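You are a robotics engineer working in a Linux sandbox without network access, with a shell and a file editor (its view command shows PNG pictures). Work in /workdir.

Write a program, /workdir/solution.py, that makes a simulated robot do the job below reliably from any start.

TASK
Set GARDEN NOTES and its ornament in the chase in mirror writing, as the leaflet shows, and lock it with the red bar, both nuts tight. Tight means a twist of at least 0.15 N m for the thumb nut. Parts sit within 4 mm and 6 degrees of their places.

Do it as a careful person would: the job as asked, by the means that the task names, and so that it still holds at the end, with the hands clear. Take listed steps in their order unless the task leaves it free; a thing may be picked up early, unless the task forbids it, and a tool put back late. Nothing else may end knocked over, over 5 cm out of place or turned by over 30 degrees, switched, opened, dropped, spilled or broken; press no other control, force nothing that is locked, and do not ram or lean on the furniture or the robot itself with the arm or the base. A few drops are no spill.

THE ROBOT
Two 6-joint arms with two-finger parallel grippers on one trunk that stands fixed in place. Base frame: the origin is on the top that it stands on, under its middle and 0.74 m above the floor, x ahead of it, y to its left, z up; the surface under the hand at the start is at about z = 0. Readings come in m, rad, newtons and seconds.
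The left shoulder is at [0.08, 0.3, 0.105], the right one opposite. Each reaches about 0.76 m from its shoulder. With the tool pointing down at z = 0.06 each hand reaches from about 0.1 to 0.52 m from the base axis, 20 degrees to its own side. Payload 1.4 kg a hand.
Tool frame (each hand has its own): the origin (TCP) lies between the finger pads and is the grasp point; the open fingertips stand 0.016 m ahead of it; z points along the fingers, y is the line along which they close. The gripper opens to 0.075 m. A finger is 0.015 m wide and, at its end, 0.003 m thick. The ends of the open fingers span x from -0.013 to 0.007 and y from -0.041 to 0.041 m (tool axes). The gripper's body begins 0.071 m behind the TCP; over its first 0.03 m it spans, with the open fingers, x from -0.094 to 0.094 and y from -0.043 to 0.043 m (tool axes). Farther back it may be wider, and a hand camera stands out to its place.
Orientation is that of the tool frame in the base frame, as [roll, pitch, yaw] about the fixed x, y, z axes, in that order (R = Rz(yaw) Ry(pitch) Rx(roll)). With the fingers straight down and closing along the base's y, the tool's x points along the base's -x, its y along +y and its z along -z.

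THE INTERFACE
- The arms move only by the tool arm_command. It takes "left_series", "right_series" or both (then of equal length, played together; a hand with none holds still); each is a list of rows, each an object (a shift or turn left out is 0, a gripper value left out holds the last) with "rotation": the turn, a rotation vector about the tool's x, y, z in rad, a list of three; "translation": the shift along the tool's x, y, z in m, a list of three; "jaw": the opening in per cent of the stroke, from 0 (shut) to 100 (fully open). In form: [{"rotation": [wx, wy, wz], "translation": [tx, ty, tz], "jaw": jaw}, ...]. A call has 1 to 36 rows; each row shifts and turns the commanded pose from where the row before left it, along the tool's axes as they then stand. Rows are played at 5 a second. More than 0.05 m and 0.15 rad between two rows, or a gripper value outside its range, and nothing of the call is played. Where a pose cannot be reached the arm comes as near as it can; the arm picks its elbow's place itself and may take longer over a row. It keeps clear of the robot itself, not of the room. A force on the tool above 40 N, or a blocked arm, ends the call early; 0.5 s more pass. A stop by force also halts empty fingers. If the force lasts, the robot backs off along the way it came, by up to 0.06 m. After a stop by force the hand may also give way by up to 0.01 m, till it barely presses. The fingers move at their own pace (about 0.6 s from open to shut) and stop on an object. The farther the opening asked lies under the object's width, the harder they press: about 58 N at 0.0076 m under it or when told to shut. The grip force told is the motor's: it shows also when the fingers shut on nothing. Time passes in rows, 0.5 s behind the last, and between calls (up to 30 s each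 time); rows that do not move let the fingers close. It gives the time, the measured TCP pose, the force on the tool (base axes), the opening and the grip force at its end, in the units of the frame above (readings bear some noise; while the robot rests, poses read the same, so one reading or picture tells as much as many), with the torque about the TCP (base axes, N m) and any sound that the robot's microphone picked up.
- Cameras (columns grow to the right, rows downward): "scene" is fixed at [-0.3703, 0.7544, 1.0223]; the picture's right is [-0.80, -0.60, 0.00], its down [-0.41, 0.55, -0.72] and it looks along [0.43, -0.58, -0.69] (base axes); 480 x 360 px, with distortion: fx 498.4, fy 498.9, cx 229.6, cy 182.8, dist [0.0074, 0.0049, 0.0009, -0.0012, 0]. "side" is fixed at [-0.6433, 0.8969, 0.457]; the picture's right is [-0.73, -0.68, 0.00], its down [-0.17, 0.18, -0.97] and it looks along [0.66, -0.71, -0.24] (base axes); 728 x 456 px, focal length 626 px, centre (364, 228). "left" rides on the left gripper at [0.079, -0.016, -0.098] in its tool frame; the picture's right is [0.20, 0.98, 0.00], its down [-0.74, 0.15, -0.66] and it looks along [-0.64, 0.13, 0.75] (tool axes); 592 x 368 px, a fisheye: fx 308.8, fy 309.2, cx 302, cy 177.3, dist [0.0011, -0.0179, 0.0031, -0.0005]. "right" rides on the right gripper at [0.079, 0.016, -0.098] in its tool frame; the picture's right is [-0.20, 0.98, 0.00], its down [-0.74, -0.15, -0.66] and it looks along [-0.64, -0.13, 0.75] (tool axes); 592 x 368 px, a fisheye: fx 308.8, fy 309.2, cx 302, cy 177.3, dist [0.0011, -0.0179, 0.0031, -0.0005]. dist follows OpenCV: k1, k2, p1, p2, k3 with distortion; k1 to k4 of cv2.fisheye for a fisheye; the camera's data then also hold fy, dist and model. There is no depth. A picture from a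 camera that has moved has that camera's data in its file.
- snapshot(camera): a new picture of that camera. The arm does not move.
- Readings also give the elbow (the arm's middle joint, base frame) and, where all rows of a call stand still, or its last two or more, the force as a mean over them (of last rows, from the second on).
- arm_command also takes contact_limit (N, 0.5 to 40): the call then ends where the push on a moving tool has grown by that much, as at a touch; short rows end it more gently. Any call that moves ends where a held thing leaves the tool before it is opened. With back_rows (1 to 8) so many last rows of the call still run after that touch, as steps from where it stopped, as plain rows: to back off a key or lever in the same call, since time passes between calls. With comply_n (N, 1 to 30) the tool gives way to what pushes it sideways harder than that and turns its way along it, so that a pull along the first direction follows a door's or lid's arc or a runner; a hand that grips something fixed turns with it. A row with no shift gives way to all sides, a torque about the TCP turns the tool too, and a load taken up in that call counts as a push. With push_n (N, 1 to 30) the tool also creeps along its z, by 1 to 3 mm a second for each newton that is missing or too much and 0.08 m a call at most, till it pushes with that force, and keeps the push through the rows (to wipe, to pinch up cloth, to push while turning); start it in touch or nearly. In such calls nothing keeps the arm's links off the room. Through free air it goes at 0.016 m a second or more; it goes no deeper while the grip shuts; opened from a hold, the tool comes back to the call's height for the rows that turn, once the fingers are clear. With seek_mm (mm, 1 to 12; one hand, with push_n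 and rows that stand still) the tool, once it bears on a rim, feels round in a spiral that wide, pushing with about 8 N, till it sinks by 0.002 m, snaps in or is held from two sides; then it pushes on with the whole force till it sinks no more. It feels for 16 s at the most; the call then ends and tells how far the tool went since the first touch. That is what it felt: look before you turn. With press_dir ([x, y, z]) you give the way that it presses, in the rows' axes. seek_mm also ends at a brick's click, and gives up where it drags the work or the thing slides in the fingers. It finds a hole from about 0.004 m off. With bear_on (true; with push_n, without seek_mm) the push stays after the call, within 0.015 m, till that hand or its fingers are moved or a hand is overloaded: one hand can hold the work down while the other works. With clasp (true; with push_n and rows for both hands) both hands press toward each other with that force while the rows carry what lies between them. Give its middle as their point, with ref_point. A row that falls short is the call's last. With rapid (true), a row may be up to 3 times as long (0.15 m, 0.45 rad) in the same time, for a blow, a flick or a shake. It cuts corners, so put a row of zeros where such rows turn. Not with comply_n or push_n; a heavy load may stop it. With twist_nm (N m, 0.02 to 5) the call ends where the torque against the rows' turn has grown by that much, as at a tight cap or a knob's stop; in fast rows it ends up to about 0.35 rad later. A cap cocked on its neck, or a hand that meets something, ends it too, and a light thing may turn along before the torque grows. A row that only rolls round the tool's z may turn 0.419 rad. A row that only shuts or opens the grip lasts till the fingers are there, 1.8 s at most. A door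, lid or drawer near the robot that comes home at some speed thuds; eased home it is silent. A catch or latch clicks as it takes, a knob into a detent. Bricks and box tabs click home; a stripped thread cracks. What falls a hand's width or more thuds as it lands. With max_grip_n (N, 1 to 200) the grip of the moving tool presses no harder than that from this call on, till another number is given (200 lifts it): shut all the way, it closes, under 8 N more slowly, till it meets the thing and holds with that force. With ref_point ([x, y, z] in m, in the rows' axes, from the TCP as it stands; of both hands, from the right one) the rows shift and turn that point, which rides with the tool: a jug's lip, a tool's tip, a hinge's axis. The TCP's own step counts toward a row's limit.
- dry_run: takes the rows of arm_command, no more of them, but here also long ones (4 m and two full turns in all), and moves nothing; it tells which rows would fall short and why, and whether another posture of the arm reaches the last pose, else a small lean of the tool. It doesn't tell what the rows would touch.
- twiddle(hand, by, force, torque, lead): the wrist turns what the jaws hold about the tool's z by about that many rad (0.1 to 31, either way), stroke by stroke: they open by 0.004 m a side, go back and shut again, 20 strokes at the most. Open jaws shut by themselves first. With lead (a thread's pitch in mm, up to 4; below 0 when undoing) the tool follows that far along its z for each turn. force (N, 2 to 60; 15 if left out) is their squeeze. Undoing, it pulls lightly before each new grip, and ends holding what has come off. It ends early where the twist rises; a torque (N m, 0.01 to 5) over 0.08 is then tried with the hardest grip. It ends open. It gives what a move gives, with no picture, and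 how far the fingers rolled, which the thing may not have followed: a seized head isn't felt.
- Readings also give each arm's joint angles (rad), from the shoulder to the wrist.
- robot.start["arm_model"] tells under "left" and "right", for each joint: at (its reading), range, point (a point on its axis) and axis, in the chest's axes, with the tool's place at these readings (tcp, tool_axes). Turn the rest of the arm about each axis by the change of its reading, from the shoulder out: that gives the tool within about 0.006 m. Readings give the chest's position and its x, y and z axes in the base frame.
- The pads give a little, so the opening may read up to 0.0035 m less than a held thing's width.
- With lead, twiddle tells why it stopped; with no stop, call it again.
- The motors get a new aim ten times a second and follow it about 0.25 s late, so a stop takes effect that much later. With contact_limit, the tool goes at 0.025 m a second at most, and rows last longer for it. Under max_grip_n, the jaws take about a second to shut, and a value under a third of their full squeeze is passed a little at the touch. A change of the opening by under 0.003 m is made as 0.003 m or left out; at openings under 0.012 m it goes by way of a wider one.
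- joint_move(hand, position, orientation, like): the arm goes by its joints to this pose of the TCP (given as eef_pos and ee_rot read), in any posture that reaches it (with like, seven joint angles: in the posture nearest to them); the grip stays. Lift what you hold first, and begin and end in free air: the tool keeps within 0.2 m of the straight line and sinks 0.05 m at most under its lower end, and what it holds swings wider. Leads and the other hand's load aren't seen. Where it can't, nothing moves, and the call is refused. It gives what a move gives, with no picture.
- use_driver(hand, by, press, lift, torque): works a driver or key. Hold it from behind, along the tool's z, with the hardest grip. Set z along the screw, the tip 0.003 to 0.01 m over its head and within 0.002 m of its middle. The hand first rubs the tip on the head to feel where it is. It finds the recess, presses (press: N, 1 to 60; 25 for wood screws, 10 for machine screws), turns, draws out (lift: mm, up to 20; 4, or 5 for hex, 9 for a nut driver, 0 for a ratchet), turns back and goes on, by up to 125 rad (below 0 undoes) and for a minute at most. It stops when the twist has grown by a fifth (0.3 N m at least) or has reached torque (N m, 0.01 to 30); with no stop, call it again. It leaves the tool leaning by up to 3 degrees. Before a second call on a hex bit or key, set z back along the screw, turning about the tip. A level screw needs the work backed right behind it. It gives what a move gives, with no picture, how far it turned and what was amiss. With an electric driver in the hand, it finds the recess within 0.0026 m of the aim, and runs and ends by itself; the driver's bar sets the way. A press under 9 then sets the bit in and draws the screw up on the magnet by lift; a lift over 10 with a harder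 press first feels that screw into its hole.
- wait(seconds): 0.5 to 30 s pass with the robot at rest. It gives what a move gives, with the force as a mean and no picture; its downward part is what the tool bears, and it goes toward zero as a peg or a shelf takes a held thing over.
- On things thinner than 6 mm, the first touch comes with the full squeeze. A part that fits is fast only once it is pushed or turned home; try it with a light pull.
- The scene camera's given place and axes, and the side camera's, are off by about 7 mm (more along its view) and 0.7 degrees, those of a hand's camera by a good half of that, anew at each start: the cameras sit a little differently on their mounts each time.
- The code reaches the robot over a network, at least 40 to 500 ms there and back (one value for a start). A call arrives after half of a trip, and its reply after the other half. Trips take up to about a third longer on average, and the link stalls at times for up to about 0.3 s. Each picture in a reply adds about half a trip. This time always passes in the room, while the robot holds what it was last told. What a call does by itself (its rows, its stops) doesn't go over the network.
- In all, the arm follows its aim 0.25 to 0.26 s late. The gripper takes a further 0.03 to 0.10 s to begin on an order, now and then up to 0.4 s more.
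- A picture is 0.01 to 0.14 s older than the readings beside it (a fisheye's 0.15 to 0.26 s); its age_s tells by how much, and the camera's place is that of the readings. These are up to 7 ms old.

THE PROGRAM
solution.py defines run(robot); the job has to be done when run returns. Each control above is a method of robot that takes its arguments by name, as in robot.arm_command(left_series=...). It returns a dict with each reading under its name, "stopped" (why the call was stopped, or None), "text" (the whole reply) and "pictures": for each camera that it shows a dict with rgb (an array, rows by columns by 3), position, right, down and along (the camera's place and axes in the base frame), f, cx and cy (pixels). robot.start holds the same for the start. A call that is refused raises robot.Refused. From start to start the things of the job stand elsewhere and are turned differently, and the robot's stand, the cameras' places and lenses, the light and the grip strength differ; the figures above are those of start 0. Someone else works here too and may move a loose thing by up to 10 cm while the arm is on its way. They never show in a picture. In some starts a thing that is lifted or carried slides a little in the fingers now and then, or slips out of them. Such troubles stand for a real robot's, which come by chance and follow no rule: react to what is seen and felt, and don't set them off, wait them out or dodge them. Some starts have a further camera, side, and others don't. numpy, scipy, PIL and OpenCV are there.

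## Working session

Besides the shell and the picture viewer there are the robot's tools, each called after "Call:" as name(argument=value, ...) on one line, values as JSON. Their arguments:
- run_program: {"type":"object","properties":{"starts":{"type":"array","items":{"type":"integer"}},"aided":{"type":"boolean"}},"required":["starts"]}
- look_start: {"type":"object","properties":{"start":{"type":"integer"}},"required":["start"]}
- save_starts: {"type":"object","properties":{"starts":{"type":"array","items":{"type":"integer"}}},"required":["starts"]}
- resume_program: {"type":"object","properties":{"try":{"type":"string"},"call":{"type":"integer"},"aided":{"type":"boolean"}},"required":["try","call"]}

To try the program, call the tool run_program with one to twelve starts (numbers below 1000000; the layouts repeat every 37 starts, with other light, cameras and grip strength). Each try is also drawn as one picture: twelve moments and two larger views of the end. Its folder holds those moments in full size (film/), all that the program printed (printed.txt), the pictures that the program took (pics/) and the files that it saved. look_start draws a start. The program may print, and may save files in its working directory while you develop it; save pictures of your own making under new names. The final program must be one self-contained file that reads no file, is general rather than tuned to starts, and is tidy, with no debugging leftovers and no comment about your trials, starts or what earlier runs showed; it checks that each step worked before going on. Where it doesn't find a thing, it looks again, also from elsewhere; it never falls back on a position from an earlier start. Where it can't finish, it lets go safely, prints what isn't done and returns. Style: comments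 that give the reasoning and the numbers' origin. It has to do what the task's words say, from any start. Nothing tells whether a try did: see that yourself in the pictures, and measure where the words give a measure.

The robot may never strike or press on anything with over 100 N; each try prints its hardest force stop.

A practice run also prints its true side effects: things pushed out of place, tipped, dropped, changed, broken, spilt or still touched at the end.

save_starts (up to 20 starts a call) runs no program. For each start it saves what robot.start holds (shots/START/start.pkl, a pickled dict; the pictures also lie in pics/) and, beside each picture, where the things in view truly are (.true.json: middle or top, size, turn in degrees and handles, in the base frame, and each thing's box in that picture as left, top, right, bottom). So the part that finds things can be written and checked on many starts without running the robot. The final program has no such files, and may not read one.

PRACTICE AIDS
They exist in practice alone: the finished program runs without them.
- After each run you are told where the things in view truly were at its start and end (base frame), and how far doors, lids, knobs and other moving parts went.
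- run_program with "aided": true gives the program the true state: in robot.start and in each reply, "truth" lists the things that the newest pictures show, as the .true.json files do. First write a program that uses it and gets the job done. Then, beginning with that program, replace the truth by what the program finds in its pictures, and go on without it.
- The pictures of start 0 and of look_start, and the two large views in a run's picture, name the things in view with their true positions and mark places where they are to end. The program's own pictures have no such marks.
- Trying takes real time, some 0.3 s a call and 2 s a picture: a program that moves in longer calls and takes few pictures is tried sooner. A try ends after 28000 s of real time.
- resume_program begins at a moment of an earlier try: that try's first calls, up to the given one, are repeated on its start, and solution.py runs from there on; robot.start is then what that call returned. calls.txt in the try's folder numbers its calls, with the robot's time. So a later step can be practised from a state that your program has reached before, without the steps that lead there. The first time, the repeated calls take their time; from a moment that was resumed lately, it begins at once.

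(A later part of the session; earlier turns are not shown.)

```bash
cd /workdir; cat src/j_plan.py src/k_hand.py
```

```text
# ---------------------------------------------------------------- planning

# Parts are carried with their feet this high, which clears the type in the chase (31 mm).
CARRY = 0.045
# The jaws open by this much more than a part's width.
OPENING = 0.012
# What setting a part down and taking it anew may cost, in the points that risks are counted in below.
REGRASP = 3
# How high the fingertips stay over a part's foot (mm): over the sticks for a block, on the knurled head for a nut.
TIP_HEIGHT = dict.fromkeys(WIDTH, 14) | dict(stick=5, bar=3, nut=6)
# The gripper's body as the task gives it, and the camera and the wrist behind it.
BODY = np.array([(x, y, z) for x in (-94, -47, 0, 47, 94) for y in (-43, 43) for z in (-71, -101)]
                + [(x, y, z) for x, z in ((115, -100), (-85, -166)) for y in (-35, 35)]) * MM
# The camera post at the base's origin, as balls.
POST = np.array([(0, 0, z, 0.05 if z < 0.1 else 0.03) for z in np.arange(0, 0.5, 0.03)])

Grip = namedtuple("Grip", "pose span tilt quarter")
Move = namedtuple("Move", "cost arm thing symmetry grip spot")


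def grip_on(kind, quarter=0, tilt=0.0):
    """The tool's pose on a part, turned by so many quarters and tilted about the closing line."""
    # Tilted, a corner of the fingertip (7 mm from its middle) comes lowest.
    height = (TIP_HEIGHT[kind] + 7 * abs(np.sin(tilt))) * MM
    pose = shift(z=height) @ turn(Z, quarter * np.pi / 2) @ turn(Y, tilt) @ DOWN @ shift(z=-TIP)
    return Grip(pose, 2 * SHAPES[kind][0].high[X if quarter % 2 else Y], tilt, quarter)


def grips_on(kind):
    quarters = range(4) if kind in WIDTH else [0] if kind == "nut" else [0, 2]
    return [grip_on(kind, quarter, tilt * DEG) for quarter in quarters for tilt in range(-32, 33, 8)]


def symmetries(kind):
    return [turn(Z, angle) for angle in np.arange(0, 6.2, max(PERIOD[kind], 30 * DEG))]


@functools.cache
def finger_points(opening):
    """Points on the outer faces of the fingers' lower 38 mm."""
    sections = finger_corners(opening)[:, 1:5, 2:]
    edges = np.concatenate([np.linspace(sections[:, i], sections[:, i + 1], 4)[:-1] for i in range(3)])
    return np.linspace(edges[:, :, 0], edges[:, :, 1], 6).reshape(-1, 3)


def outline_points(kind):
    corners = footprint(kind)
    return np.linspace(corners, np.roll(corners, 1, 0), 4 if length(corners[0]) < 0.04 else 12).reshape(-1, 3)


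def gap(balls, others):
    return (length(balls[:, None, :3] - others[:, :3]) - balls[:, None, 3] - others[:, 3]).min()


def posture(heading, shoulder, side, lean):
    """The hand high over the table, turned to a side (1, -1 or 0). Its camera looks outward, or with a lean down."""
    return np.array([heading, shoulder, 1.63 - shoulder, 1.5, -side * lean, side * 90 * DEG])


PARKED = np.array([0, -0.6, 2.05, 1.5, 0, 0])


class Room:
    """What a hand has to keep clear of, as the scene now stands, and the ways to move a part through it."""

    def __init__(self, scene, moving=None):
        self.scene = scene
        boxes = [(thing.pose, prism.low, prism.high) for thing in scene.things for prism in SHAPES[thing.kind]
                 if thing is not moving and thing.parent not in scene.arms and prism.material != HOLE]
        boxes += [(raised(arm.foot, -0.105), [-0.105, -0.04, 0], [0.105, 0.04, 0.008]) for arm in scene.arms]
        self.backs = np.array([inverse(pose) for pose, _, _ in boxes])
        self.low, self.high = (np.array([box[i] for box in boxes])[:, None] for i in (1, 2))
        # The leaflet, a wall and other things stand round the parts. No picture tells how tall they are, so the
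        # hand keeps over the area that the parts were spread on, or near the robot, as far as it can.
        self.area = cv2.morphologyEx(np.pad(scene.used, 30), cv2.MORPH_CLOSE, disc(0.14))[30:-30, 30:-30]
        home = (GRID[..., X] < 0.2) & (np.abs(GRID[..., Y]) < 0.4)
        self.outside = cv2.distanceTransform(np.uint8((self.area == 0) & ~home), cv2.DIST_L2, 5) * CELL
        self.parked = {arm: np.vstack([POST] + [a.balls(PARKED) for a in scene.arms if a is not arm]) for arm in scene.arms}

    def clearance(self, points):
        local = points @ self.backs[:, :3, :3].transpose(0, 2, 1) + self.backs[:, None, :3, 3]
        return np.maximum(self.low - local, local - self.high).max(2).min()

    def straying(self, points):
        """How far points go beyond the parts' area. The higher they are, the farther they may, as the leaflet leans
        back; high up, the room over the arms' start is free as well."""
        aloft = (points[:, Z] > 0.15) & (points[:, X] < 0.45) & (np.abs(points[:, Y]) < 0.42)
        beyond = on_map(self.outside, points, 1).ravel() - 0.3 * np.clip(points[:, Z] - 0.04, 0, 0.12)
        return (beyond * ~aloft).max()

    def risk(self, arm, joints, tool, points=None):
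        """Points for a posture: for the body or the given points nearing parts or straying, and for nearing the robot."""
        points, balls = apply(tool, np.vstack([BODY, (0, 0, TIP) if points is None else points])), arm.balls(joints)
        clear = self.clearance(points)
        apart = min(gap(balls[6:], self.parked[arm]), gap(balls[18:], balls[:9]) + 0.02)
        return (max(0, 0.005 - clear) / 0.002) ** 2 + (max(0, self.straying(points) - 0.02) / 0.025) ** 2 \
            + (max(0, 0.02 - apart) / 0.015) ** 2

    def cost(self, arm, tool, opening=None, rise=CARRY):
        """Points for working at a pose and rising from it. Without an opening the fingers are not minded."""
        joints = arm.joints_for(tool)
        if leeway(joints).min() < 0.04:
            return np.inf
        spare = np.minimum(leeway(joints), leeway(arm.joints_for(raised(tool, rise))))
        if spare.min() < 0.04:
            return np.inf
        strain = (max(0, 0.2 - spare.min()) / 0.12) ** 2 + (max(0, 0.6 - spare[2]) / 0.25) ** 2
        return strain + self.risk(arm, joints, tool, finger_points(round(opening, 3)) if opening else None)

    def way(self, arm, tool):
        """The postures of the safest of several arcs to a pose."""
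        points = finger_points(round(arm.width, 3))[:24]
        if arm.held:
            points = np.vstack([points, apply(arm.held.local, outline_points(arm.held.kind))])
        best = np.inf, None
        for dip in (0, 0.05, 0.1, 0.16):
            if best[0] > 6 * dip:
                postures = arm.arc(tool, dip)
                risks = [self.risk(arm, joints, arm.tool_at(joints), points) for joints in postures[:-1]]
                best = min(best, (6 * dip + 0.3 * sum(risks), postures), key=lambda entry: entry[0])
        return best[1]

    def taking(self, arm, kind, pose, grip):
        """The least cost of this grip on a part, and the turn of the part's symmetry for it."""
        costs = [(self.cost(arm, pose @ same @ grip.pose, grip.span + OPENING), same) for same in symmetries(kind)]
        cost, same = min(costs, key=lambda entry: entry[0])
        return cost + (grip.tilt / (20 * DEG)) ** 2 + 0.5 * (grip.quarter % 2), same

    def spots(self, kind, start, end):
        """Free places on the table for a part, each with the detour by it, the shortest first."""
        free = (self.area > 0) & (cv2.erode(self.scene.bare, disc(0.02)) >= 0) & (length(GRID[..., :2]) > 0.11)
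        places = GRID[::2, ::2][free[::2, ::2]]
        detours = length(places - start[:3, 3]) + length(places - end[:3, 3])
        outline, free = outline_points(kind), np.float32(free)
        for index in np.argsort(detours):
            for angle in np.arange(0, 6.2 if kind != "nut" else 0.1, 30 * DEG):
                spot = shift(*places[index]) @ turn(Z, angle)
                points = apply(spot, outline) + [0, 0, 0.004]
                if self.clearance(points) > 0.018 and on_map(free, points).min() > 0.5:
                    yield spot, 3 * detours[index]

    def setting_down(self, arm, spot, grip):
        return self.cost(arm, spot @ grip.pose, grip.span + OPENING)

    def next_move(self, thing, finals, goal, banned):
        """The best move of a part: to its goal, or first to a spot where it lies better or the other hand gets it.

        finals: (cost, arm, grip) for each way of setting it in at the goal."""
        takes = {}
        for arm, grip in itertools.product(self.scene.arms, grips_on(thing.kind)):
            cost, same = self.taking(arm, thing.kind, thing.pose, grip)
            key = arm, grip.quarter, grip.tilt
            if cost < np.inf:
                takes[key] = Move(cost + 3 * banned.count(key), arm, thing, same, grip, None)
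        moves = [move._replace(cost=move.cost + cost) for cost, arm, grip in finals
                 for move in [takes.get((arm, grip.quarter, grip.tilt))] if move]
        best = min(moves, key=lambda move: move.cost, default=Move(np.inf, *[None] * 5))
        firsts = few_best(takes.values(), lambda move: (move.cost, move.arm, move.grip))
        lasts = few_best(finals, lambda final: (final[0] + (final[2].tilt / (20 * DEG)) ** 2, *final[1:]))
        if not firsts or not lasts:
            return best
        least = REGRASP + firsts[0].cost + min(cost for cost, _, _ in lasts) - 3 * length((thing.pose - goal)[:3, 3])
        for spot, detour in self.spots(thing.kind, thing.pose, goal):
            if least + detour + 0.5 > best.cost:
                break
            first = min((move._replace(cost=move.cost + self.setting_down(move.arm, spot, move.grip), spot=spot)
                         for move in firsts), key=lambda move: move.cost)
            total = first.cost + REGRASP + detour - 3 * length((thing.pose - goal)[:3, 3])
            if total < best.cost:
                total += min(cost + self.taking(arm, thing.kind, spot, grip)[0] for cost, arm, grip in lasts)
            if total < best.cost:
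                best = first._replace(cost=total)
        return best


def few_best(entries, describe):
    """The cheapest entry for each arm and way round, upright or tilted, if it is within 3 points of the best."""
    chosen, entries = {}, sorted(entries, key=lambda entry: describe(entry)[0])
    for entry in entries:
        cost, arm, grip = describe(entry)
        if cost < describe(entries[0])[0] + 3:
            chosen.setdefault((arm, grip.quarter, np.sign(grip.tilt)), entry)
    return list(chosen.values())[:6]


# ---------------------------------------------------------------- handling

def level(pose, height):
    """The pose of a part that is let go there and comes to lie flat."""
    return shift(*pose[:2, 3], height) @ turn(Z, yaw_of(pose))


class Handler:
    """Finds parts, takes them up and puts them down, with one hand at a time."""

    def __init__(self, robot):
        self.scene = Scene(robot)
        self.banned, self.lenses = [], {}

    @property
    def chase(self):
        return self.scene.of_kind("chase")[0]

    def park(self, arm):
        if np.abs(arm.joints - PARKED).max() > 0.1:
            arm.play(arm.aims_for(Room(self.scene).way(arm, arm.tool_at(PARKED)), 0.04))

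    def travel(self, arm, tool, jaw=None):
        """Two still rows end the way, because a picture is up to 0.26 s older than the readings."""
        for other in self.scene.arms:
            if other is not arm:
                self.park(other)
        arm.play(arm.aims_for(Room(self.scene).way(arm, tool), 0.04), jaw=jaw, rest=2)

    def prepare(self):
        """Find each camera's place on its hand from two pictures, and shut the jaws, which then hide less."""
        for arm in self.scene.arms:
            arm.reset_aim()
            # The fingers may start just over something, or on either side of it.
            arm.rise(0.2 - arm.pose[Z, 3])
            self.park(arm)
            arm.play(jaw=STROKE, rest=2)
            lens = self.lenses[arm] = self.scene.snapshot(arm)
            fit_mount(arm, [View(self.scene.robot.start["pictures"][arm.name]), lens])
            arm.play(jaw=0, rest=1)
            lens.hide_robot(arm)
            self.scene.mind(arm.foot[:3, 3], 0.58, np.clip(4 * GRID[..., X], 0, 0.4) + 0.1 * (GRID[..., X] > 0))

    def missing(self, kinds):
        for thing in self.scene.things:
            if thing.sure and thing.kind in kinds and thing not in self.scene.fixed:
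                kinds = kinds[:kinds.index(thing.kind)] + kinds[kinds.index(thing.kind) + 1:]
        return kinds

    def survey(self, kinds, looks=25):
        """Look from the most telling safe postures till a part is known for each of these kinds."""
        scene = self.scene
        leans = [(side, lean * DEG) for side in (-1, 1) for lean in (0, 25)] + [(0, 0)]
        postures = [(arm, posture(arm.sign * heading * DEG, shoulder, *lean)) for arm in scene.arms
                    for heading in range(-75, 76, 15) for shoulder in (-0.33, 0.05, 0.24) for lean in leans]
        grid = GRID[::2, ::2]

        def worth(entry):
            arm, joints = entry
            tool = arm.tool_at(joints)
            risk = room.risk(arm, joints, tool)
            shown = well_within(self.lenses[arm].shows(grid, tool @ arm.mount)[1], 2 * CELL)
            effort = 4 + np.abs(joints - arm.joints).max()
            return (risk < 3) * np.exp(-risk) * interest[shown].sum() / effort

        for _ in range(looks):
            missing = set(self.missing(kinds))
            if not missing:
                break
            # The parts lie together, so what is missing is likely near what is found, where there is room for it.
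            apart = np.min([length(grid - thing.pose[:3, 3]) for thing in scene.things] or [1], 0)
            interest = scene.interest[:, ::2, ::2] * (0.1 + np.exp(-(apart / 0.2) ** 2))
            interest[0] *= bool(missing - LONG)
            interest[1] *= apart > min([SHAPES[kind][0].high[Y] + 0.02 for kind in missing & LONG], default=9)
            for thing in scene.things:
                if not thing.sure:
                    interest[0] += 3 * (length(grid - thing.pose[:3, 3]) < 0.03)
            room = Room(scene)
            arm, joints = postures.pop(np.argmax([worth(entry) for entry in postures]))
            self.travel(arm, arm.tool_at(joints), jaw=0)
            view = scene.look(arm, SHAPES, reaches=(10, 6, 4, 2))
            # What the arms have hidden is less worth another look, too.
            scene.interest[well_within(self.lenses[arm].shows(GRID, view.camera)[1])] *= 0.3

    def find(self, kind):
        self.survey([kind])
        if self.missing([kind]):
            raise Trouble(f"no {kind} is to be found")
        return [thing for thing in self.scene.loose() if thing.kind == kind and thing.sure]

    def confirm(self, arm, thing):
        """Look at a part that the hand is about to take."""
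        view = self.scene.look(arm)
        if thing in self.scene.things and not thing.confirmed:
            self.scene.lose(thing)
            self.scene.absorb(arm, view, sight(view, [thing.kind]), (6, 4, 2))
        if thing not in self.scene.things:
            raise Trouble(f"the {thing.kind} is not where it was")
        if thing.kind == "S":
            # Its bows differ by only 1.2 mm, which shows from nearby alone.
            upright, flipped = (try_out(view, "S", thing.pose @ turn(Z, angle))[0] for angle in (0, np.pi))
            if flipped > upright + 0.03:
                thing.local = thing.local @ turn(Z, np.pi)
                self.scene.put(thing, thing.parent, thing.local, lying(0.002, 0.05))
                raise Trouble("the S lies the other way round")

    def take(self, move):
        arm, thing, grip = move.arm, move.thing, move.grip

        def grasp():
            return thing.pose @ move.symmetry @ grip.pose

        # The last look is from 35 mm over the table, where the fingertips still clear every part.
        over = 0.035 - TIP_HEIGHT[thing.kind] * MM + (thing.parent is not None) * FLOOR * MM
        self.travel(arm, raised(grasp(), CARRY - 0.005), jaw=grip.span + OPENING)
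        for _ in range(4):
            arm.shake(raised(grasp(), over))
            self.confirm(arm, thing)
            if length((arm.pose - raised(grasp(), over))[:3, 3]) < 0.004:
                break
        self.banned.append((arm, grip.quarter, grip.tilt))
        if length((arm.pose - grasp())[:2, 3]) > 0.002:
            arm.settle(raised(grasp(), over), 0.002)
        arm.lower(grasp())
        arm.settle(grasp(), 0.0013)
        arm.play(jaw=0, rest=2)
        if not arm.holds(grip):
            arm.play(jaw=grip.span + OPENING, rest=2)
            self.scene.loosen(thing, lying(0.005, 0.2))
            raise Trouble(f"the jaws missed the {thing.kind}")
        # The jaws centre and square the part; along their faces it stays as it lay.
        off = step_of(grip.pose @ inverse(arm.pose) @ thing.pose @ move.symmetry)
        local = inverse(grip.pose) @ pose_of(off)
        local = pose_of(step_of(local @ grip.pose) * [1, 0, 1, 0, 1, 0]) @ inverse(grip.pose)
        self.scene.put(thing, arm, local, [0.0007] * 3 + [0.012] * 3)
        arm.held, arm.grip = thing, grip
        arm.rise(CARRY)
        self.banned.pop()

    def follow(self, arm):
        """Look at the held part and at where it goes. It may have slid in the fingers since the last look."""
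        scene, thing = self.scene, arm.held
        before = thing.support
        scene.look(arm)
        if thing.support < max(0.55, before - 0.12):
            along, about = np.abs(thing.local[Y, :3]) < 0.7, np.abs(thing.local[Y, :3]) > 0.7
            scene.loosen(thing, np.r_[0.005 * along, 0.15 * about])
            scene.update(arm, scene.views[arm], (24, 16, 10, 6, 4, 2))

    def carry(self, arm, goal):
        """A long part that has tipped in the fingers must be seen before it comes lower."""
        self.travel(arm, goal @ inverse(arm.held.local))
        if arm.held.kind in ("stick", "bar"):
            self.follow(arm)

    def release(self, arm, parent, opening=OPENING):
        """Let go, rise and look. The part drops to the table or to the chase's floor."""
        thing, arm.held = arm.held, None
        arm.play(jaw=arm.grip.span + opening, rest=2)
        local = level(inverse(parent.pose) @ thing.pose, FLOOR * MM) if parent else level(thing.pose, 0)
        self.scene.put(thing, parent, local, lying(0.002, 0.03))
        arm.rise(CARRY - 0.01)
        self.scene.look(arm)

    def put_down(self, arm, spot):
        self.carry(arm, raised(spot, CARRY))
        arm.lower(raised(spot, -0.001) @ inverse(arm.held.local))
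        self.release(arm, None)

    def free_hand(self, arm):
        """After a trouble: be clear of the parts, with nothing in the hand."""
        thing = arm.held
        if thing and not arm.holds(arm.grip):
            arm.held = None
            self.scene.lose(thing)
            arm.play(jaw=max(arm.width, 0.01) + 0.004, rest=1)
        if arm.pose[Z, 3] < CARRY + 0.025:
            arm.rise(CARRY + 0.03 - arm.pose[Z, 3])
        if arm.held:
            room = Room(self.scene)
            spots = itertools.islice(room.spots(thing.kind, thing.pose, thing.pose), 300)
            costs = [(room.setting_down(arm, spot, arm.grip) + detour, spot) for spot, detour in spots]
            if not costs:
                raise Trouble(f"there is no room to put the {thing.kind} down")
            self.put_down(arm, min(costs, key=lambda entry: entry[0])[1])
```

```bash
cd /workdir; cat src/l_job.py
```

```text
# ---------------------------------------------------------------- the job

# The leaflet's rows from left to right, with the head wall at the top: GARDEN, and NOTES with the leaf, mirrored.
ROWS = [[*"NEDRAG"], ["leaf", *"SETON"], []]
# The nuts' thread, measured from how they sink as they turn.
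PITCH = 0.001
# How far each kind enters beside its place and over it (mm); the gaps leave room for the fingers and for errors.
ENTRY = dict.fromkeys(WIDTH, (5, -3, 2)) | dict(stick=(0, -7, 2), bar=(0, 0, 11), nut=(0, 0, 0))

Place = namedtuple("Place", "kind pose ends_row")


def layout():
    """The leaflet's steps: each part with its pose in the chase, packed against the head wall and to the left."""
    places, y = [], HEAD
    for row in ROWS:
        places.append(("stick", 0, y - STICK_WIDTH / 2, FLOOR, False))
        x, y = -SIDE, y - STICK_WIDTH
        for kind in row:
            places.append((kind, x + WIDTH[kind] / 2, y - BLOCK_LENGTH / 2, FLOOR, kind == row[-1]))
            x += WIDTH[kind]
        y -= BLOCK_LENGTH
    places.append(("bar", 0, STUD_Y, FLOOR, False))
    places += [("nut", x, STUD_Y, FLOOR + BAR_TOP, False) for x in (-STUD_X, STUD_X)]
    return [Place(kind, shift(x * MM, y * MM, z * MM), last) for kind, x, y, z, last in places]


class Job(Handler):
    """Fills the chase step by step."""

    def at(self, place, x=0.0, y=0.0, z=0.0, lean=0.0):
        """A pose so many mm from a place."""
        return self.chase.pose @ place.pose @ shift(x * MM, y * MM, z * MM) @ turn(Y, lean)

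    def holding(self, arm, place, *offset):
        """The tool's pose that has the held part so many mm from its place."""
        return self.at(place, *offset) @ inverse(arm.held.local)

    def misfit(self, thing, place):
        """How far (mm) the part's corners lie from where they belong, along each axis of the chase."""
        corners = footprint(thing.kind)
        offs = [apply(inverse(self.at(place)) @ thing.pose @ same, corners) - corners for same in symmetries(thing.kind)]
        return np.abs(min(offs, key=lambda off: np.abs(off).sum())).max(0) / MM

    def stir(self):
        """A push may have moved the chase and anything in it a little."""
        self.scene.loosen(self.chase, sliding(0.0005, 0.003))
        for thing in self.scene.fixed:
            self.scene.loosen(thing, sliding(0.0007, 0.007))

    def check(self, thing, place):
        """The task allows 4 mm; the rest is left for the error of the pictures."""
        if thing not in self.scene.things or not thing.confirmed:
            raise Trouble(f"the {thing.kind} is not seen in its place")
        if self.misfit(thing, place).max() > 3:
            raise Trouble(f"the {thing.kind} lies {self.misfit(thing, place).max():.0f} mm off its place")

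    def finals(self, room, place):
        """The ways to hold a part that let a hand set it in, each with its cost."""
        found = []
        for arm, grip in itertools.product(self.scene.arms, grips_on(place.kind)):
            if place.kind == "nut":
                turns = self.stroke(room, arm, place, grip) if abs(grip.tilt) < 20 * DEG else []
                cost = 12 / np.ptp(turns) + 10 * abs(grip.tilt) if len(turns) > 3 else np.inf
            else:
                cost = room.cost(arm, self.at(place, *ENTRY[place.kind]) @ grip.pose, grip.span + 0.001)
            if cost < np.inf and grip.quarter % 2 == 0:
                found.append((cost, arm, grip))
        return found

    def fetch(self, place):
        """Get a part for this place into a hand, by way of the table where one grip won't do."""
        for _ in range(4):
            things = self.find(place.kind)
            things = [thing for thing in things if thing.parent is self.chase] or things
            finals = self.finals(Room(self.scene, things[0] if things[0].parent else None), place)
            moves = [Room(self.scene, thing).next_move(thing, finals, self.at(place), self.banned) for thing in things]
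            move = min(moves, key=lambda move: move.cost)
            if move.cost == np.inf:
                raise Trouble(f"no hand can bring the {place.kind} to its place")
            self.take(move)
            if move.spot is None:
                return move.arm
            self.put_down(move.arm, move.spot)
        raise Trouble(f"the {place.kind} does not come to lie as it should")

    def hover(self, arm, place, *offset, within=0.0012):
        """Hold the part just over what it must clear, and correct that from a picture."""
        for _ in range(4):
            tool = self.holding(arm, place, *offset)
            arm.settle(tool, 0.002)
            self.follow(arm)
            if length((tool - self.holding(arm, place, *offset))[:3, 3]) < 2 * within:
                break
        if length((arm.pose - self.holding(arm, place, *offset))[:2, 3]) > within:
            arm.settle(self.holding(arm, place, *offset), within, 6)

    def set_block(self, arm, place):
        """Enter clear of the others and slide home. The arm is soft sideways (0.5 N a mm), so aiming 3 mm too far
        packs the row. The last block has 2 mm to spare, so it packs the row from above the wall and then goes down."""
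        thing, (x, y, z) = arm.held, ENTRY[place.kind]
        self.hover(arm, place, x, y, BLOCK_TOP + 5)
        if place.ends_row:
            over_wall = WALL_TOP - FLOOR + 4
            arm.lower(self.holding(arm, place, x, y, over_wall))
            arm.shake(self.holding(arm, place, -3, y, over_wall))
            x = -3
        arm.lower(self.holding(arm, place, x, y, z))
        arm.glide(self.holding(arm, place, x, 1, z), self.holding(arm, place, -3, 2, z), pace=0.003)
        arm.shake(self.holding(arm, place, -3, 2, z))
        arm.glide(self.holding(arm, place, -1, 0.5, -1), pace=0.002)
        self.stir()
        self.release(arm, self.chase)
        self.check(thing, place)

    def set_stick(self, arm, place):
        """A stick has 2 mm to spare in length, so one end goes in first and finds its wall, then the other follows."""
        thing, (_, y, z) = arm.held, ENTRY["stick"]
        room = Room(self.scene)
        end = min((1, -1), key=lambda end: room.cost(arm, self.holding(arm, place, 0, y, 10, end * 5 * DEG)))
        # Leant by 5 degrees its ends lie 7 mm under and over its middle.
        lean = end * 5 * DEG
        self.hover(arm, place, -4 * end, y, BLOCK_TOP + 10, lean)
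        arm.lower(self.holding(arm, place, -4 * end, y, z + 7.5, lean))
        arm.shake(self.holding(arm, place, 4 * end, y, z + 7.5, lean))
        arm.glide(*[self.holding(arm, place, 4 * end, y, z + 7.5 * share, lean * share) for share in np.linspace(1, 0, 6)],
                  pace=0.002)
        arm.glide(self.holding(arm, place, end, y, -0.5), pace=0.002)
        self.stir()
        self.release(arm, self.chase, 0.004)
        if not thing.confirmed or self.misfit(thing, place)[X] > 2.5:
            raise Trouble("the stick does not lie between the walls")
        self.push_home(arm, thing, place)
        self.check(thing, place)

    def push_home(self, arm, stick, place):
        """Push the stick to the head with the shut fingers, which are 4 mm thick where they touch it.

        The bar will have only 1 mm to spare, so all must be packed."""
        touch = -STICK_WIDTH / 2 - 4
        for beyond in (6, 9, 12):
            short = (inverse(self.at(place)) @ stick.pose)[Y, 3] / MM
            behind, ahead = (self.at(place, 0, y) @ arm.grip.pose for y in (short + touch - 4, touch + beyond))
            arm.glide(raised(behind, 0.025), jaw=0, rest=2)
            arm.lower(behind)
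            arm.glide(ahead, pace=0.003)
            arm.shake(ahead)
            arm.glide(self.at(place, 0, touch - 4) @ arm.grip.pose, pace=0.005)
            arm.rise(CARRY)
            self.stir()
            self.scene.loosen(self.chase, sliding(0.002, 0.01))
            self.scene.put(stick, self.chase, place.pose, lying(0.0015, 0.02))
            self.scene.look(arm, reaches=(10, 6, 4, 2))
            if stick not in self.scene.things or self.misfit(stick, place)[Y] < 1:
                return

    def set_bar(self, arm, place):
        """The fingers don't fit between bar and stick, so the bar is let go half way down the studs."""
        thing, studs = arm.held, STUD_TOP - FLOOR
        for _ in range(4):
            self.hover(arm, place, 0, 0, studs + 3, within=0.0007)
            for _ in range(2):
                arm.shake(self.holding(arm, place, 0, 0, studs - 3.5))
            if self.misfit(thing, place)[Z] < studs - 2:
                break
        else:
            raise Trouble("the bar does not go onto the studs")
        arm.lower(self.holding(arm, place, *ENTRY["bar"]))
        self.release(arm, self.chase, 0.006)
        self.check(thing, place)

    def stroke(self, room, arm, place, grip):
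        """The longest run of turns round a stud at which the hand is at ease, clockwise."""
        turns = np.arange(0, -4 * np.pi, -10 * DEG)
        costs = np.tile([room.cost(arm, self.at(place) @ turn(Z, angle) @ grip.pose, rise=0.02)
                         for angle in turns[:36]], 2)
        runs = [list(run) for easy, run in itertools.groupby(range(72), lambda i: costs[i] < costs.min() + 2) if easy]
        return turns[max(runs, key=len)[:36]] if runs else []

    def set_nut(self, arm, place):
        nut = arm.held
        turns = self.stroke(Room(self.scene), arm, place, arm.grip)
        stud = place._replace(pose=place.pose @ turn(Z, turns[0]))
        top = STUD_TOP - FLOOR - BAR_TOP
        self.carry(arm, self.at(stud, 0, 0, CARRY / MM - BAR_TOP))
        for _ in range(4):
            self.hover(arm, stud, 0, 0, top + 3, within=0.0007)
            arm.shake(self.holding(arm, stud, 0, 0, top - 2.5))
            # On the stud it sinks 2.5 mm into its lead-in; on the stud's rim it stays above the top.
            if self.height(nut, place) > top - 1.3:
                arm.play(rest=3, push_n=5, seek_mm=3)
            if self.height(nut, place) < top - 1:
                break
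        else:
            raise Trouble("the nut does not go onto the stud")
        self.screw(arm, nut, place, turns)

    def height(self, thing, place):
        return (inverse(self.at(place)) @ thing.pose)[Z, 3] / MM

    def screw(self, arm, nut, place, turns):
        """Run the nut down stroke by stroke, till the twist rises with the nut on the bar."""
        scene, grip, hold = self.scene, arm.grip, inverse(nut.local)
        arm.held = None
        scene.put(nut, self.chase, place.pose @ shift(z=self.height(nut, place) * MM), [0.0005] * 3 + [0.003] * 3)
        scene.fixed.append(nut)

        def tool(angle, down=0.0):
            """The nut is round, so its pose counts only as a place."""
            return self.at(place, 0, 0, self.height(nut, place) - down / MM) @ turn(Z, angle) @ hold

        def twist(start, pace, torque):
            """Turn on to the stroke's end, bearing down a little. Returns the turn at which the twist stopped it."""
            angles = np.append(np.arange(start, turns[-1], -pace)[1:], turns[-1])
            tools = [tool(angle, 0.0007 + PITCH * (start - angle) / (2 * np.pi)) for angle in angles]
            if arm.glide(*tools, pace=0.045, rest=1, twist_nm=torque):
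                middle = (turns[0] + turns[-1]) / 2
                return middle + wrap(yaw_of(inverse(self.at(place)) @ arm.pose @ inverse(hold)) - middle)

        try:
            for count in range(int(12 * 2 * np.pi / np.ptp(turns)) + 6):
                # Fast strokes stop up to 0.35 rad (0.16 N m) late; the slow try after it proves the twist.
                stop = twist(turns[0], 0.14, 0.2)
                tight = stop is not None and twist(stop, 0.04, 0.27) is not None
                arm.play(jaw=grip.span + 0.01, rest=2)
                turned = turns[0] - (turns[-1] if stop is None else stop)
                nut.local = raised(nut.local, -PITCH * turned / (2 * np.pi))
                scene.loosen(nut, [0, 0, 0.0006, 0, 0, 0])
                scene.loosen(self.chase, sliding(0.0005, 0.01))
                if tight:
                    break
                hold = grip.pose
                back = np.linspace(turns[0] - turned, turns[0], int(turned / 0.14) + 2)
                arm.glide(*[tool(angle, -0.001) for angle in back], pace=0.045)
                arm.settle(tool(turns[0]), tries=2)
                if count < 2 or count % 3 == 1:
                    scene.look(arm)
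                    if not nut.confirmed:
                        raise Trouble("the nut is not seen on its stud")
                if length((arm.pose - tool(turns[0]))[:3, 3]) > 0.0015:
                    arm.settle(tool(turns[0]))
                arm.play(jaw=0, rest=2)
                if not arm.holds(grip):
                    arm.play(jaw=grip.span + 0.01, rest=2)
                    raise Trouble("the jaws missed the nut on its stud")
            else:
                raise Trouble("the nut does not get tight")
            arm.rise(CARRY - 0.01)
            scene.look(arm)
            if self.height(nut, place) > 2:
                raise Trouble(f"the nut sticks {self.height(nut, place):.0f} mm over the bar")
        finally:
            scene.fixed.remove(nut)

    def fill(self, place):
        """Do one step of the leaflet, trying again after a trouble."""
        self.banned.clear()
        for attempt in range(10):
            try:
                for arm in self.scene.arms if attempt else ():
                    self.free_hand(arm)
                arm = self.fetch(place)
                thing = arm.held
                if place.kind == "nut":
                    self.set_nut(arm, place)
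                else:
                    self.carry(arm, self.at(place, *ENTRY[place.kind][:2], CARRY / MM - FLOOR))
                    {"stick": self.set_stick, "bar": self.set_bar}.get(place.kind, self.set_block)(arm, place)
                self.scene.fixed.append(thing)
                return
            except Trouble as trouble:
                print(f"{place.kind}: {trouble}")
        raise Trouble(f"the {place.kind} could not be set")

    def withdraw(self):
        for arm in self.scene.arms:
            self.free_hand(arm)
        for arm in self.scene.arms:
            self.park(arm)


def run(robot):
    job, places = Job(robot), layout()
    try:
        job.prepare()
        job.survey(["chase"] + [place.kind for place in places], 30)
        if not job.scene.of_kind("chase"):
            raise Trouble("the chase is not to be found")
        while places:
            job.fill(places[0])
            places.pop(0)
    except Trouble as trouble:
        print(f"Stopped: {trouble}.")
    job.withdraw()
    print("Not done: " + ", ".join(place.kind for place in places) if places else "The forme is set and locked.")
```

```bash
cd /workdir; cat dev/fake.py; echo ------; cat dev/xlib.py; echo -----; cat dev/build.sh; echo ----; cat dev/ed.py
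```

```text
# offline logic/planner check with perfect kinematics and perception. usage: fake.py starts...
exec(open('/workdir/dev/S.py').read())
import json
class Fake:
    class Refused(Exception): pass
    def __init__(s,k):
        s.start=pickle.load(open(f'/workdir/shots/{k}/start.pkl','rb'));s.t=0;s.looks=0
        T=json.load(open(f'/workdir/shots/{k}/pics/000_scene.true.json'))['things']
        s.truth=[(kind_of(t),tpose(t)) for t in T];s.m={h:ArmModel(h) for h in('right','left')}
        for m in s.m.values(): m.read(s.start);m.aim=m.foot@chain(m.joints)[-1]
        rng=np.random.default_rng(k);need=['nut','nut']+[x for x in('bar','R') if x not in[a for a,_ in s.truth]]
        P=np.array([p[:2,3] for _,p in s.truth])
        for kind in need:
            while True:
                w=rng.dirichlet(np.ones(len(P))*.15);p=shift(*(w@P+rng.normal(0,.03,2)).clip(-1,.46))@turn(Z,rng.uniform(0,6.3));pts=apply(p,outline_points(kind))
                if all((np.abs(apply(inverse(q),pts))[:,:2]-SHAPES[kk][0].high[:2]).max(1).min()>.02 for kk,q in s.truth): break
            s.truth.append((kind,p))
        s.spun=0;s.far=0
    def reply(s,stopped=None):
        r=dict(stopped=stopped,time=s.t,text='')
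        for h,m in s.m.items():
            q=m.joints;r[h+'_joint angles']=[m.sign*q[0],q[1],0,q[2],q[3],m.sign*q[4]+np.pi/2,m.sign*q[5]];r[h+'_gripper_width']=m.width
        return r
    def joint_move(s,hand,**k): m=s.m[hand];m.aim=m.foot@chain(m.joints)[-1];return s.reply()
    def arm_command(s,left_series=None,right_series=None,**o):
        h='left' if left_series else 'right';m=s.m[h];rows=left_series or right_series;assert 0<len(rows)<=36;s.t+=.8
        for r in rows:
            assert length(np.array(r['translation']))<=.05 and length(np.array(r['rotation']))<=.15,r
            m.aim=m.aim@pose_of(np.r_[r['translation'],r['rotation']]);s.t+=max(.2,length(np.array(r['translation']))/.025*('contact_limit' in o))
            q=solve_joints(inverse(m.foot)@m.aim);s.far=min(s.far,leeway(q).min());m.joints=q
            if 'jaw' in r:
                m.width=r['jaw']*STROKE/100;s.t+=.6
                if r['jaw']==0 and SC[0]:
                    for t in SC[0].things:
                        if t.kind!='chase' and length((t.pose-m.aim)[:2,3])<.012 and abs(m.aim[2,3]-t.pose[2,3])<.034:
                            c=np.abs((inverse(m.aim)@t.pose)[1,:2]);m.width=2*SHAPES[t.kind][0].high[c.argmax()]-.0007
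            if 'twist_nm' in o:
                nut=SC[0].fixed[-1]
                if nut.local[2,3]<(FLOOR+BAR_TOP+.3)*MM: return s.reply('twist')
        return s.reply()
    def snapshot(s,camera): return dict(pictures=s.start['pictures'])
SC=[None]
def look(self,arm,search=(),reaches=()):
    SC[0]=self;R=self.robot;R.t+=.6;R.looks+=1
    v=self.views.get(arm) or self.snapshot(arm);self.views[arm]=v;v.hide_robot(arm,self.arms);v.camera=arm.pose@arm.mount
    for e in list(R.truth):
        if search and v.shows(apply(e[1],outline_points(e[0])*.8)[None],v.camera)[1].mean()>(.7 if e[0]=='chase' else .9): self.add(Thing(*e),lying(.001,.01));R.truth=[x for x in R.truth if x is not e]
    for t in self.things:
        t.shown,t.support=50,.9
        if v.shows(t.pose[None,None,:3,3],v.camera)[1].all(): t.seen_from.append(v.camera[:3,3])
    v.rgb[:]=100;self.chart(arm,v);return v
Scene.look=look;fit_mount=lambda *a:1;try_out=lambda *a:(1,None)
_take=Job.take
def take(self,m):
    OUT.append('%s:%s%d/%d=%.0f%s'%(m.thing.kind,m.arm.name[0],m.grip.quarter,round(m.grip.tilt/DEG),m.cost,'' if m.spot is None else '>'));_take(self,m)
Job.take=take
_screw=Job.screw
def screw(self,arm,nut,place,turns): OUT.append('(%.0f)'%(np.ptp(turns)/DEG));_screw(self,arm,nut,place,turns)
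Job.screw=screw
_survey=Job.survey
def survey(self,e,n=25):
    a=self.scene.robot.looks;_survey(self,e,n);a=self.scene.robot.looks-a
    if a: OUT.append('survey%d'%a)
Job.survey=survey
for k in map(int,sys.argv[1:]):
    OUT=[];R=Fake(k);t=time.time();run(R);print(k,'t%.0f looks%d cpu%.0f lim%.2f'%(R.t,R.looks,time.time()-t,R.far),' '.join(OUT),flush=True)
------
LOGF=open('log.txt','a',buffering=1);JOB=[None];PLACE=[None]
_print=print;RT=[0,0,0];T0=time.time()
def note(*a): _print(*a,file=LOGF)
def print(*a): note('!!',*a);_print('[%d]'%JOB[0].scene.robot.n,*a)
def where():
    f=sys._getframe(2);n=[]
    while f and f.f_code.co_name!='run':
        if f.f_code.co_name not in('play','glide','g','look','snapshot','<listcomp>','fill','xfill','xlook'): n.append(f.f_code.co_name)
        f=f.f_back
    return '.'.join(n[:3][::-1])
class Log:
    def __init__(s,robot,n=0): s._r=robot;s.n=n;s.start=robot.start;s.Refused=robot.Refused;s.pic=None;s.truth=None;s.t=0
    def __getattr__(s,k):
        f=getattr(s._r,k)
        def g(**kw):
            s.n+=1;t0=time.time()
            try: r=f(**kw)
            except s.Refused as e: note(s.n,where(),k,'REFUSED',e);raise
            RT[k=='snapshot']+=time.time()-t0;RT[2]+=k=='snapshot'
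            if k=='snapshot': s.pic=r['pictures'][kw['camera']];s.truth=r.get('truth');return r
            h=kw.get('hand') or('left' if 'left_series' in kw else 'right');s.t=r['time']
            arm=[a for a in JOB[0].scene.arms if a.name==h][0];old=arm.joints,arm.width;arm.read(r)
            lag=(solve_joints(inverse(arm.foot)@arm.aim)-arm.joints)*1e3
            rel=''
            if PLACE[0] and JOB[0].scene.of_kind('chase'):
                p=inverse(JOB[0].at(PLACE[0]))@(arm.held.pose if arm.held else arm.pose)
                if length(p[:2,3])<.04: rel=('H' if arm.held else 'T')+str(step_of(p)*U6 if arm.held else p[:3,3]*1e3)
            note(s.n,'%.0f'%r['time'],h[0],where(),'' if k=='arm_command' else k,rel,'lag',lag.round().astype(int),'F',np.round(r[h+'_contact_force']).astype(int),'M%.2f'%r[h+'_moment'][2],'w%.1f'%(arm.width*1e3),('STOP '+r['stopped'][:110]) if r['stopped'] else '')
            if 'push_n' in kw or r['stopped'] or 'short' in r['text']: _print(s.n,r['text'][:1500],file=open('texts.txt','a'))
            arm.joints,arm.width=old
            return r
        return g
_look=Scene.look
def xlook(self,arm,*a,**k):
    before=dumps(self);n0=set(self.things);v=_look(self,arm,*a,**k);R=self.robot
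    pic=dict(R.pic);pic['rgb']=cv2.imencode('.png',pic['rgb'])[1]
    pickle.dump(dict(n=R.n,h=arm.name,pic=pic,truth=R.truth,before=before,args=(a,k),tag=where(),after=dumps(self)),open('looks.pkl','ab'))
    s=' '.join('%s%s:%d/%.2f'%(t.kind,'*' if t is arm.held else '' if t in n0 else '+',t.shown,t.support) for t in self.things if t is arm.held or t not in n0 or t.shown>=12 and(t.support<.6 or t.kind=='chase'))
    held='held'+str(step_of(arm.held.local@arm.grip.pose)*U6) if arm.held else ''
    note(R.n,'LOOK',arm.name[0],where(),len(self.things),s,held,'LOST '+' '.join(t.kind for t in n0 if t not in self.things) if n0-set(self.things) else '')
    return v
Scene.look=xlook
_init=Job.__init__
def xinit(self,robot): JOB[0]=self;_init(self,robot if isinstance(robot,Log) else Log(robot))
Job.__init__=xinit
_fill=Job.fill
def xfill(self,place):
    R=self.scene.robot;i=[np.allclose(p.pose,place.pose) for p in layout()].index(True);PLACE[0]=place
    open('ck%02d.pkl'%i,'wb').write(dumps((self,R.n),True));note('=====',i,place.kind,'call',R.n,'t %.0f'%R.t,'real %.0f moves %.0f pics %.0f n %d cpu %.0f'%(time.time()-T0,*RT,time.process_time()))
    _fill(self,place);t=self.scene.fixed[-1];note('DONE',i,place.kind,step_of(inverse(self.at(place))@t.pose)*U6,'%d/%.2f'%(t.shown,t.support))
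    if i>=LAST: raise Trouble('dev stop')
Job.fill=xfill;LAST=99
_take=Job.take
def take(self,m):
    note('TAKE',m.thing.kind,m.arm.name,m.grip.quarter,round(m.grip.tilt/DEG),'cost %.1f'%m.cost,m.thing.pose[:2,3]*1e3,'' if m.spot is None else 'spot%s'%(m.spot[:2,3]*1e3));_take(self,m)
Job.take=take
_fm=fit_mount
def fit_mount(arm,views): a=_fm(arm,views);note('mount',arm.name,'%.2f'%a,arm.mount[:3,3]*1e3);return a
def resume(robot,run_dir,i):
    """use as run(): continue from checkpoint i of an earlier try"""
    R=Log(robot);job,R.n=loads(open(f'/workdir/runs/{run_dir}/ck{i:02d}.pkl','rb').read(),R);JOB[0]=job
    try:
        for p in layout()[i:]: job.fill(p)
    except Trouble as t: print('Stopped',t)
    job.withdraw()
-----
#!/bin/bash
# build.sh -> clean solution.py ; build.sh x [python lines] -> with logging
cd /workdir; cat src/*.py > solution.py
if [ "$1" = x ]; then cat dev/reg.py dev/xlib.py >> solution.py; shift; for l in "$@"; do echo "$l" >> solution.py; done; fi
python3 -m py_compile solution.py && rm -rf __pycache__
----
def ed(p,*pairs):
    p='/workdir/src/'+p+'.py' if '/' not in p else p;s=open(p).read()
    for a,b in zip(pairs[::2],pairs[1::2]):
        if isinstance(a,tuple):
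            i=s.index(a[0]);j=s.index(a[1],i+1);s=s[:i]+b+s[j:]
        else:
            assert s.count(a)==1,(s.count(a),a);s=s.replace(a,b)
    open(p,'w').write(s)
```

```bash
cd /workdir; cat dev/S.py; echo -----; cat dev/mosaic.py; echo -----; cat dev/walls.py; echo ----; cat dev/hull.py; echo; echo ----; cat dev/fsurvey.py; echo ---; cat dev/show.py
```

```text
import glob,os
os.environ.setdefault('OMP_NUM_THREADS','1');os.environ.setdefault('OPENBLAS_NUM_THREADS','1')
for f in sorted(glob.glob('/workdir/src/*.py'))+['/workdir/dev/reg.py']: exec(compile(open(f).read(),f,'exec'))
def sheet(ims,n,f='/tmp/m1.png'):
    ims=list(ims)
    while len(ims)%n: ims.append(ims[0]*0)
    cv2.imwrite(f,np.vstack([np.hstack(ims[r:r+n]) for r in range(0,len(ims),n)])[:,:,::-1])
def overlay(rgb,view,things,poses,k=2,gam=1):
    im=cv2.resize((255*(rgb/255.)**gam).astype(np.uint8),None,fx=k,fy=k,interpolation=cv2.INTER_CUBIC)
    e=Edges(view,things,poses,2)
    if len(e.pixels):
        for u,a,b in zip(e.pixels,e.offsets,e.steepness): cv2.circle(im,tuple(np.round((u*k+(k-1)/2)*4).astype(int)),3,(0,255,0) if abs(a)<1 and b>.04 else (0,0,255),-1,shift=2)
    return im
def recs(run,ns=None):
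    f=open(f'/workdir/runs/{run}/looks.pkl','rb')
    while True:
        try: r=pickle.load(f)
        except (EOFError,pickle.UnpicklingError): return
        if ns is None or r['n'] in ns: r['pic']['rgb']=cv2.imdecode(r['pic']['rgb'],1);r['run']=run;yield r
class PicRobot:
    def __init__(s,r): s.r=r
    def snapshot(s,camera): return dict(pictures={camera:s.r['pic']})
def state(r,key='after'):
    sc=loads(r[key],PicRobot(r));arm=sc.arms[r['h']=='left'];return sc,arm
def replay(r):
    sc,arm=state(r,'before');sc.look(arm,*r['args'][0],**r['args'][1]);return sc,arm
def view_of(r,sc,arm): v=View(r['pic']);v.hide_robot(arm,sc.arms);v.camera=arm.pose@arm.mount;return v
def draw(r,k=1.5,gam=.8,label=True,st=None,dots=True):
    sc,a=st or state(r);v=view_of(r,sc,a);ps=sc.poses_in(a)
    im=overlay(r['pic']['rgb'],v,sc.things,ps,k,gam) if sc.things and dots else cv2.resize((255*(r['pic']['rgb']/255.)**gam).astype(np.uint8),None,fx=k,fy=k,interpolation=cv2.INTER_CUBIC)
    for t,p in zip(sc.things,ps):
        if label and t.shown: cv2.putText(im,'%s %.2f'%(t.kind,t.support),tuple(int(z) for z in v.project(p[:3,3])*k+[-20,22]),0,.4,(200,0,200),1,cv2.LINE_AA)
    cv2.putText(im,'%s %d %s'%(r['run'],r['n'],r['tag']),(4,14),0,.45,(255,255,0),1,cv2.LINE_AA)
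    return im
-----
exec(open('/workdir/dev/S.py').read())
c=.004
x,y=np.meshgrid(np.arange(.8,-.1,-c),np.arange(.7,-.8,-c),indexing='ij');P=np.stack([x,y,0*x],-1)
ims=[]
for run in sys.argv[1:]:
    rs=[r for r in recs(run) if 'survey' in r['tag']][:25];last,_=state(rs[-1]);st=[]
    for r in rs:
        sc,a=state(r);v=view_of(r,sc,a);fa=last.arms[r['h']=='left'];e=fa.errors.copy();e[fa.SLACK]=0
        cam=fa.tool_at(a.joints,e)@fa.mount
        px=v.project(apply(inverse(cam),P));d=P-cam[:3,3];good=(View.pick(v.hidden,px,1)==0)&(length(d)<.6)&(-d[...,2]>length(d)*.42)
        col=View.pick(cv2.GaussianBlur(v.rgb,(0,0),1),px);R,G,B=cv2.split(col)
        st.append(np.where(good[...,None],np.stack([(B-R)/(B+R+6),(R-G)/(R+G+6),G/np.median(G[good])],-1),np.nan))
    st=np.array(st)
    import warnings;warnings.simplefilter('ignore')
    lo=np.nanmin(st[...,0],0);md=np.nanmedian(st[...,0],0);br=np.nanmedian(st[...,2],0)
    f=lambda m:np.where(np.isnan(m)[...,None],0,cv2.applyColorMap(np.uint8(np.clip((np.nan_to_num(m)+.1)/.35,0,1)*255),cv2.COLORMAP_TURBO)[...,::-1]).astype(np.uint8)
    ims+=[f(md),f(lo),np.uint8(np.clip(np.nan_to_num(br)*150,0,255))[...,None].repeat(3,2)]
sheet(ims,3)
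-----
__name__='x'
exec(open('/workdir/dev/rect.py').read())
from scipy.optimize import least_squares
W={};ims=[]
for k in range(37):
    s=pickle.load(open(f'/workdir/shots/{k}/start.pkl','rb'));pic=dict(s['pictures']['scene'])
    T=json.load(open(f'/workdir/shots/{k}/pics/000_scene.true.json'))['things']
    C0=np.eye(4);C0[:3,:3]=np.array([pic['right'],pic['down'],pic['along']]).T;C0[:3,3]=pic['position']
    def cam(e):
        C=C0@pose_of(e);return dict(pic,position=C[:3,3],right=C[:3,0],down=C[:3,1],along=C[:3,2])
    def res(e):
        o=[]
        for t in [t for t in T if 'box' in t and min(t['box'])>0]:
            c=np.array(list(itertools.product((-.5,.5),repeat=3)))*t['size'];u=sproj(cam(e),apply(shift(*t['centre'])@turn(Z,t['yaw']*DEG),c))
            b=[v for kk,v in t.items() if 'box' in kk][0];o+=list(np.r_[u.min(0),u.max(0)]-np.array(b)+.5)
        return np.r_[o,e[:3]/.01*.5,e[3:]/.012*.5]
    f=least_squares(res,np.zeros(6),loss='soft_l1',x_scale=.01);im=rect(cam(f.x),.002,(.8,0),(.6,-1.)).astype(np.float32)
    R,G,B=cv2.split(im);co=(B-R)/(B+R+6)
    d=co[:,4:]-co[:,:-4];p=np.median(d[150:350],0);j=500+p[500:].argmax();yw=.6-(j+2)*.002
    d=co[:-4]-co[4:];p=np.percentile(d[100:180],85,axis=1);xl=.8-(100+p.argmax()+2)*.002
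    near=sorted([(apply(tpose(t),footprint(kind_of(t)))[:,1].min()-yw,t['centre'][1]-yw,kind_of(t),t['centre'][0]) for t in T])[:2]
    print(k,'wall %.3f leaflet %.3f'%(yw,xl),'rms%.1f'%np.median(abs(f.fun)),' '.join('%s@%.2f edge %.0f mid %.0f;'%(n[2],n[3],n[0]*1e3,n[1]*1e3) for n in near));W[k]=yw,xl
    im=im.astype(np.uint8);cv2.line(im,(j+2,380),(j+2,400),(255,0,0));cv2.putText(im,str(k),(400,24),0,.8,(255,255,0),2);ims.append(cv2.resize(im[:,350:750],None,fx=.5,fy=.5,interpolation=cv2.INTER_AREA))
pickle.dump(W,open('/workdir/keep/walls.pkl','wb'));sheet(ims,8)
----
__name__='x'
exec(open('/workdir/dev/rect.py').read())
def box(x0,x1,y,z0,z1,yc=0): return np.array([(a,yc+b,c) for a in(x0,x1) for b in(-y,y) for c in(z0,z1)])*MM
def parts(a):
    F=[a.foot@f for f in chain(a.joints)];T=F[-1]
    ring=np.c_[circle(-44,0,30,8),np.zeros(8)]
    mot=np.array([(-x,32*np.cos(t),32*np.sin(t)) for x in(35,85) for t in np.arange(8)*np.pi/4])*MM
    return [apply(T,box(-94,12,43,-71,-101)),apply(T,box(68,100,14,-92,-124,16*a.sign)),apply(T,np.vstack([ring+[0,0,-101],ring+[0,0,-195]])*MM),apply(F[4],mot),
      apply(T,finger_corners(a.width)[0].reshape(-1,3)),apply(T,finger_corners(a.width)[1].reshape(-1,3))]
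ims=[]
for k,c in[(0,'side'),(3,'side'),(6,'scene'),(14,'scene'),(10,'side'),(20,'side')]:
    s=pickle.load(open(f'/workdir/shots/{k}/start.pkl','rb'))
    if c not in s['pictures']: continue
    pic=s['pictures'][c]
    for h in('left','right'):
        a=ArmModel(h);a.read(s);u0=sproj(pic,apply(a.pose,np.array([[-.02,0,-.13]])))[0];d=length(a.pose[:3,3]-np.array(pic['position']));z=330/(pic['f']*.33/d)
        M=np.array([[z,0,165-z*u0[0]],[0,z,165-z*u0[1]]]);im=cv2.warpAffine((255*(pic['rgb']/255.)**.6).astype(np.uint8),M,(330,330),flags=cv2.INTER_CUBIC)
        for P in parts(a): cv2.polylines(im,[cv2.convexHull(np.int32(sproj(pic,P)@M[:,:2].T+M[:,2]))],1,(0,255,0),1)
        ims.append(im)
sheet(ims,4)

----
import sys
ks=list(map(int,sys.argv[1:]));sys.argv=['x']
exec(open('/workdir/dev/fake.py').read())
for k in ks:
    OUT=[];R=Fake(k);job=Job(R);job.prepare();t=time.time();job.survey(["chase"]+[p.kind for p in layout()],30);print(k,R.looks,'cpu%.0f'%(time.time()-t),[e[0] for e in R.truth],end='; ',flush=True)
---
# show.py run n1 n2 ... [k=1.3] [raw] [re] -> /tmp/m1.png
exec(open('/workdir/dev/S.py').read())
a=sys.argv[2:];k=float(([x[2:] for x in a if x.startswith('k=')]+[1.3])[0]);ns=[int(x) for x in a if x.isdigit()]
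ims=[draw(r,k,dots='raw' not in a,label='raw' not in a,st=replay(r) if 're' in a else None) for r in recs(sys.argv[1],ns)]
sheet(ims,1 if len(ims)==1 else 2 if len(ims)<=4 or k>1 else 3)
```

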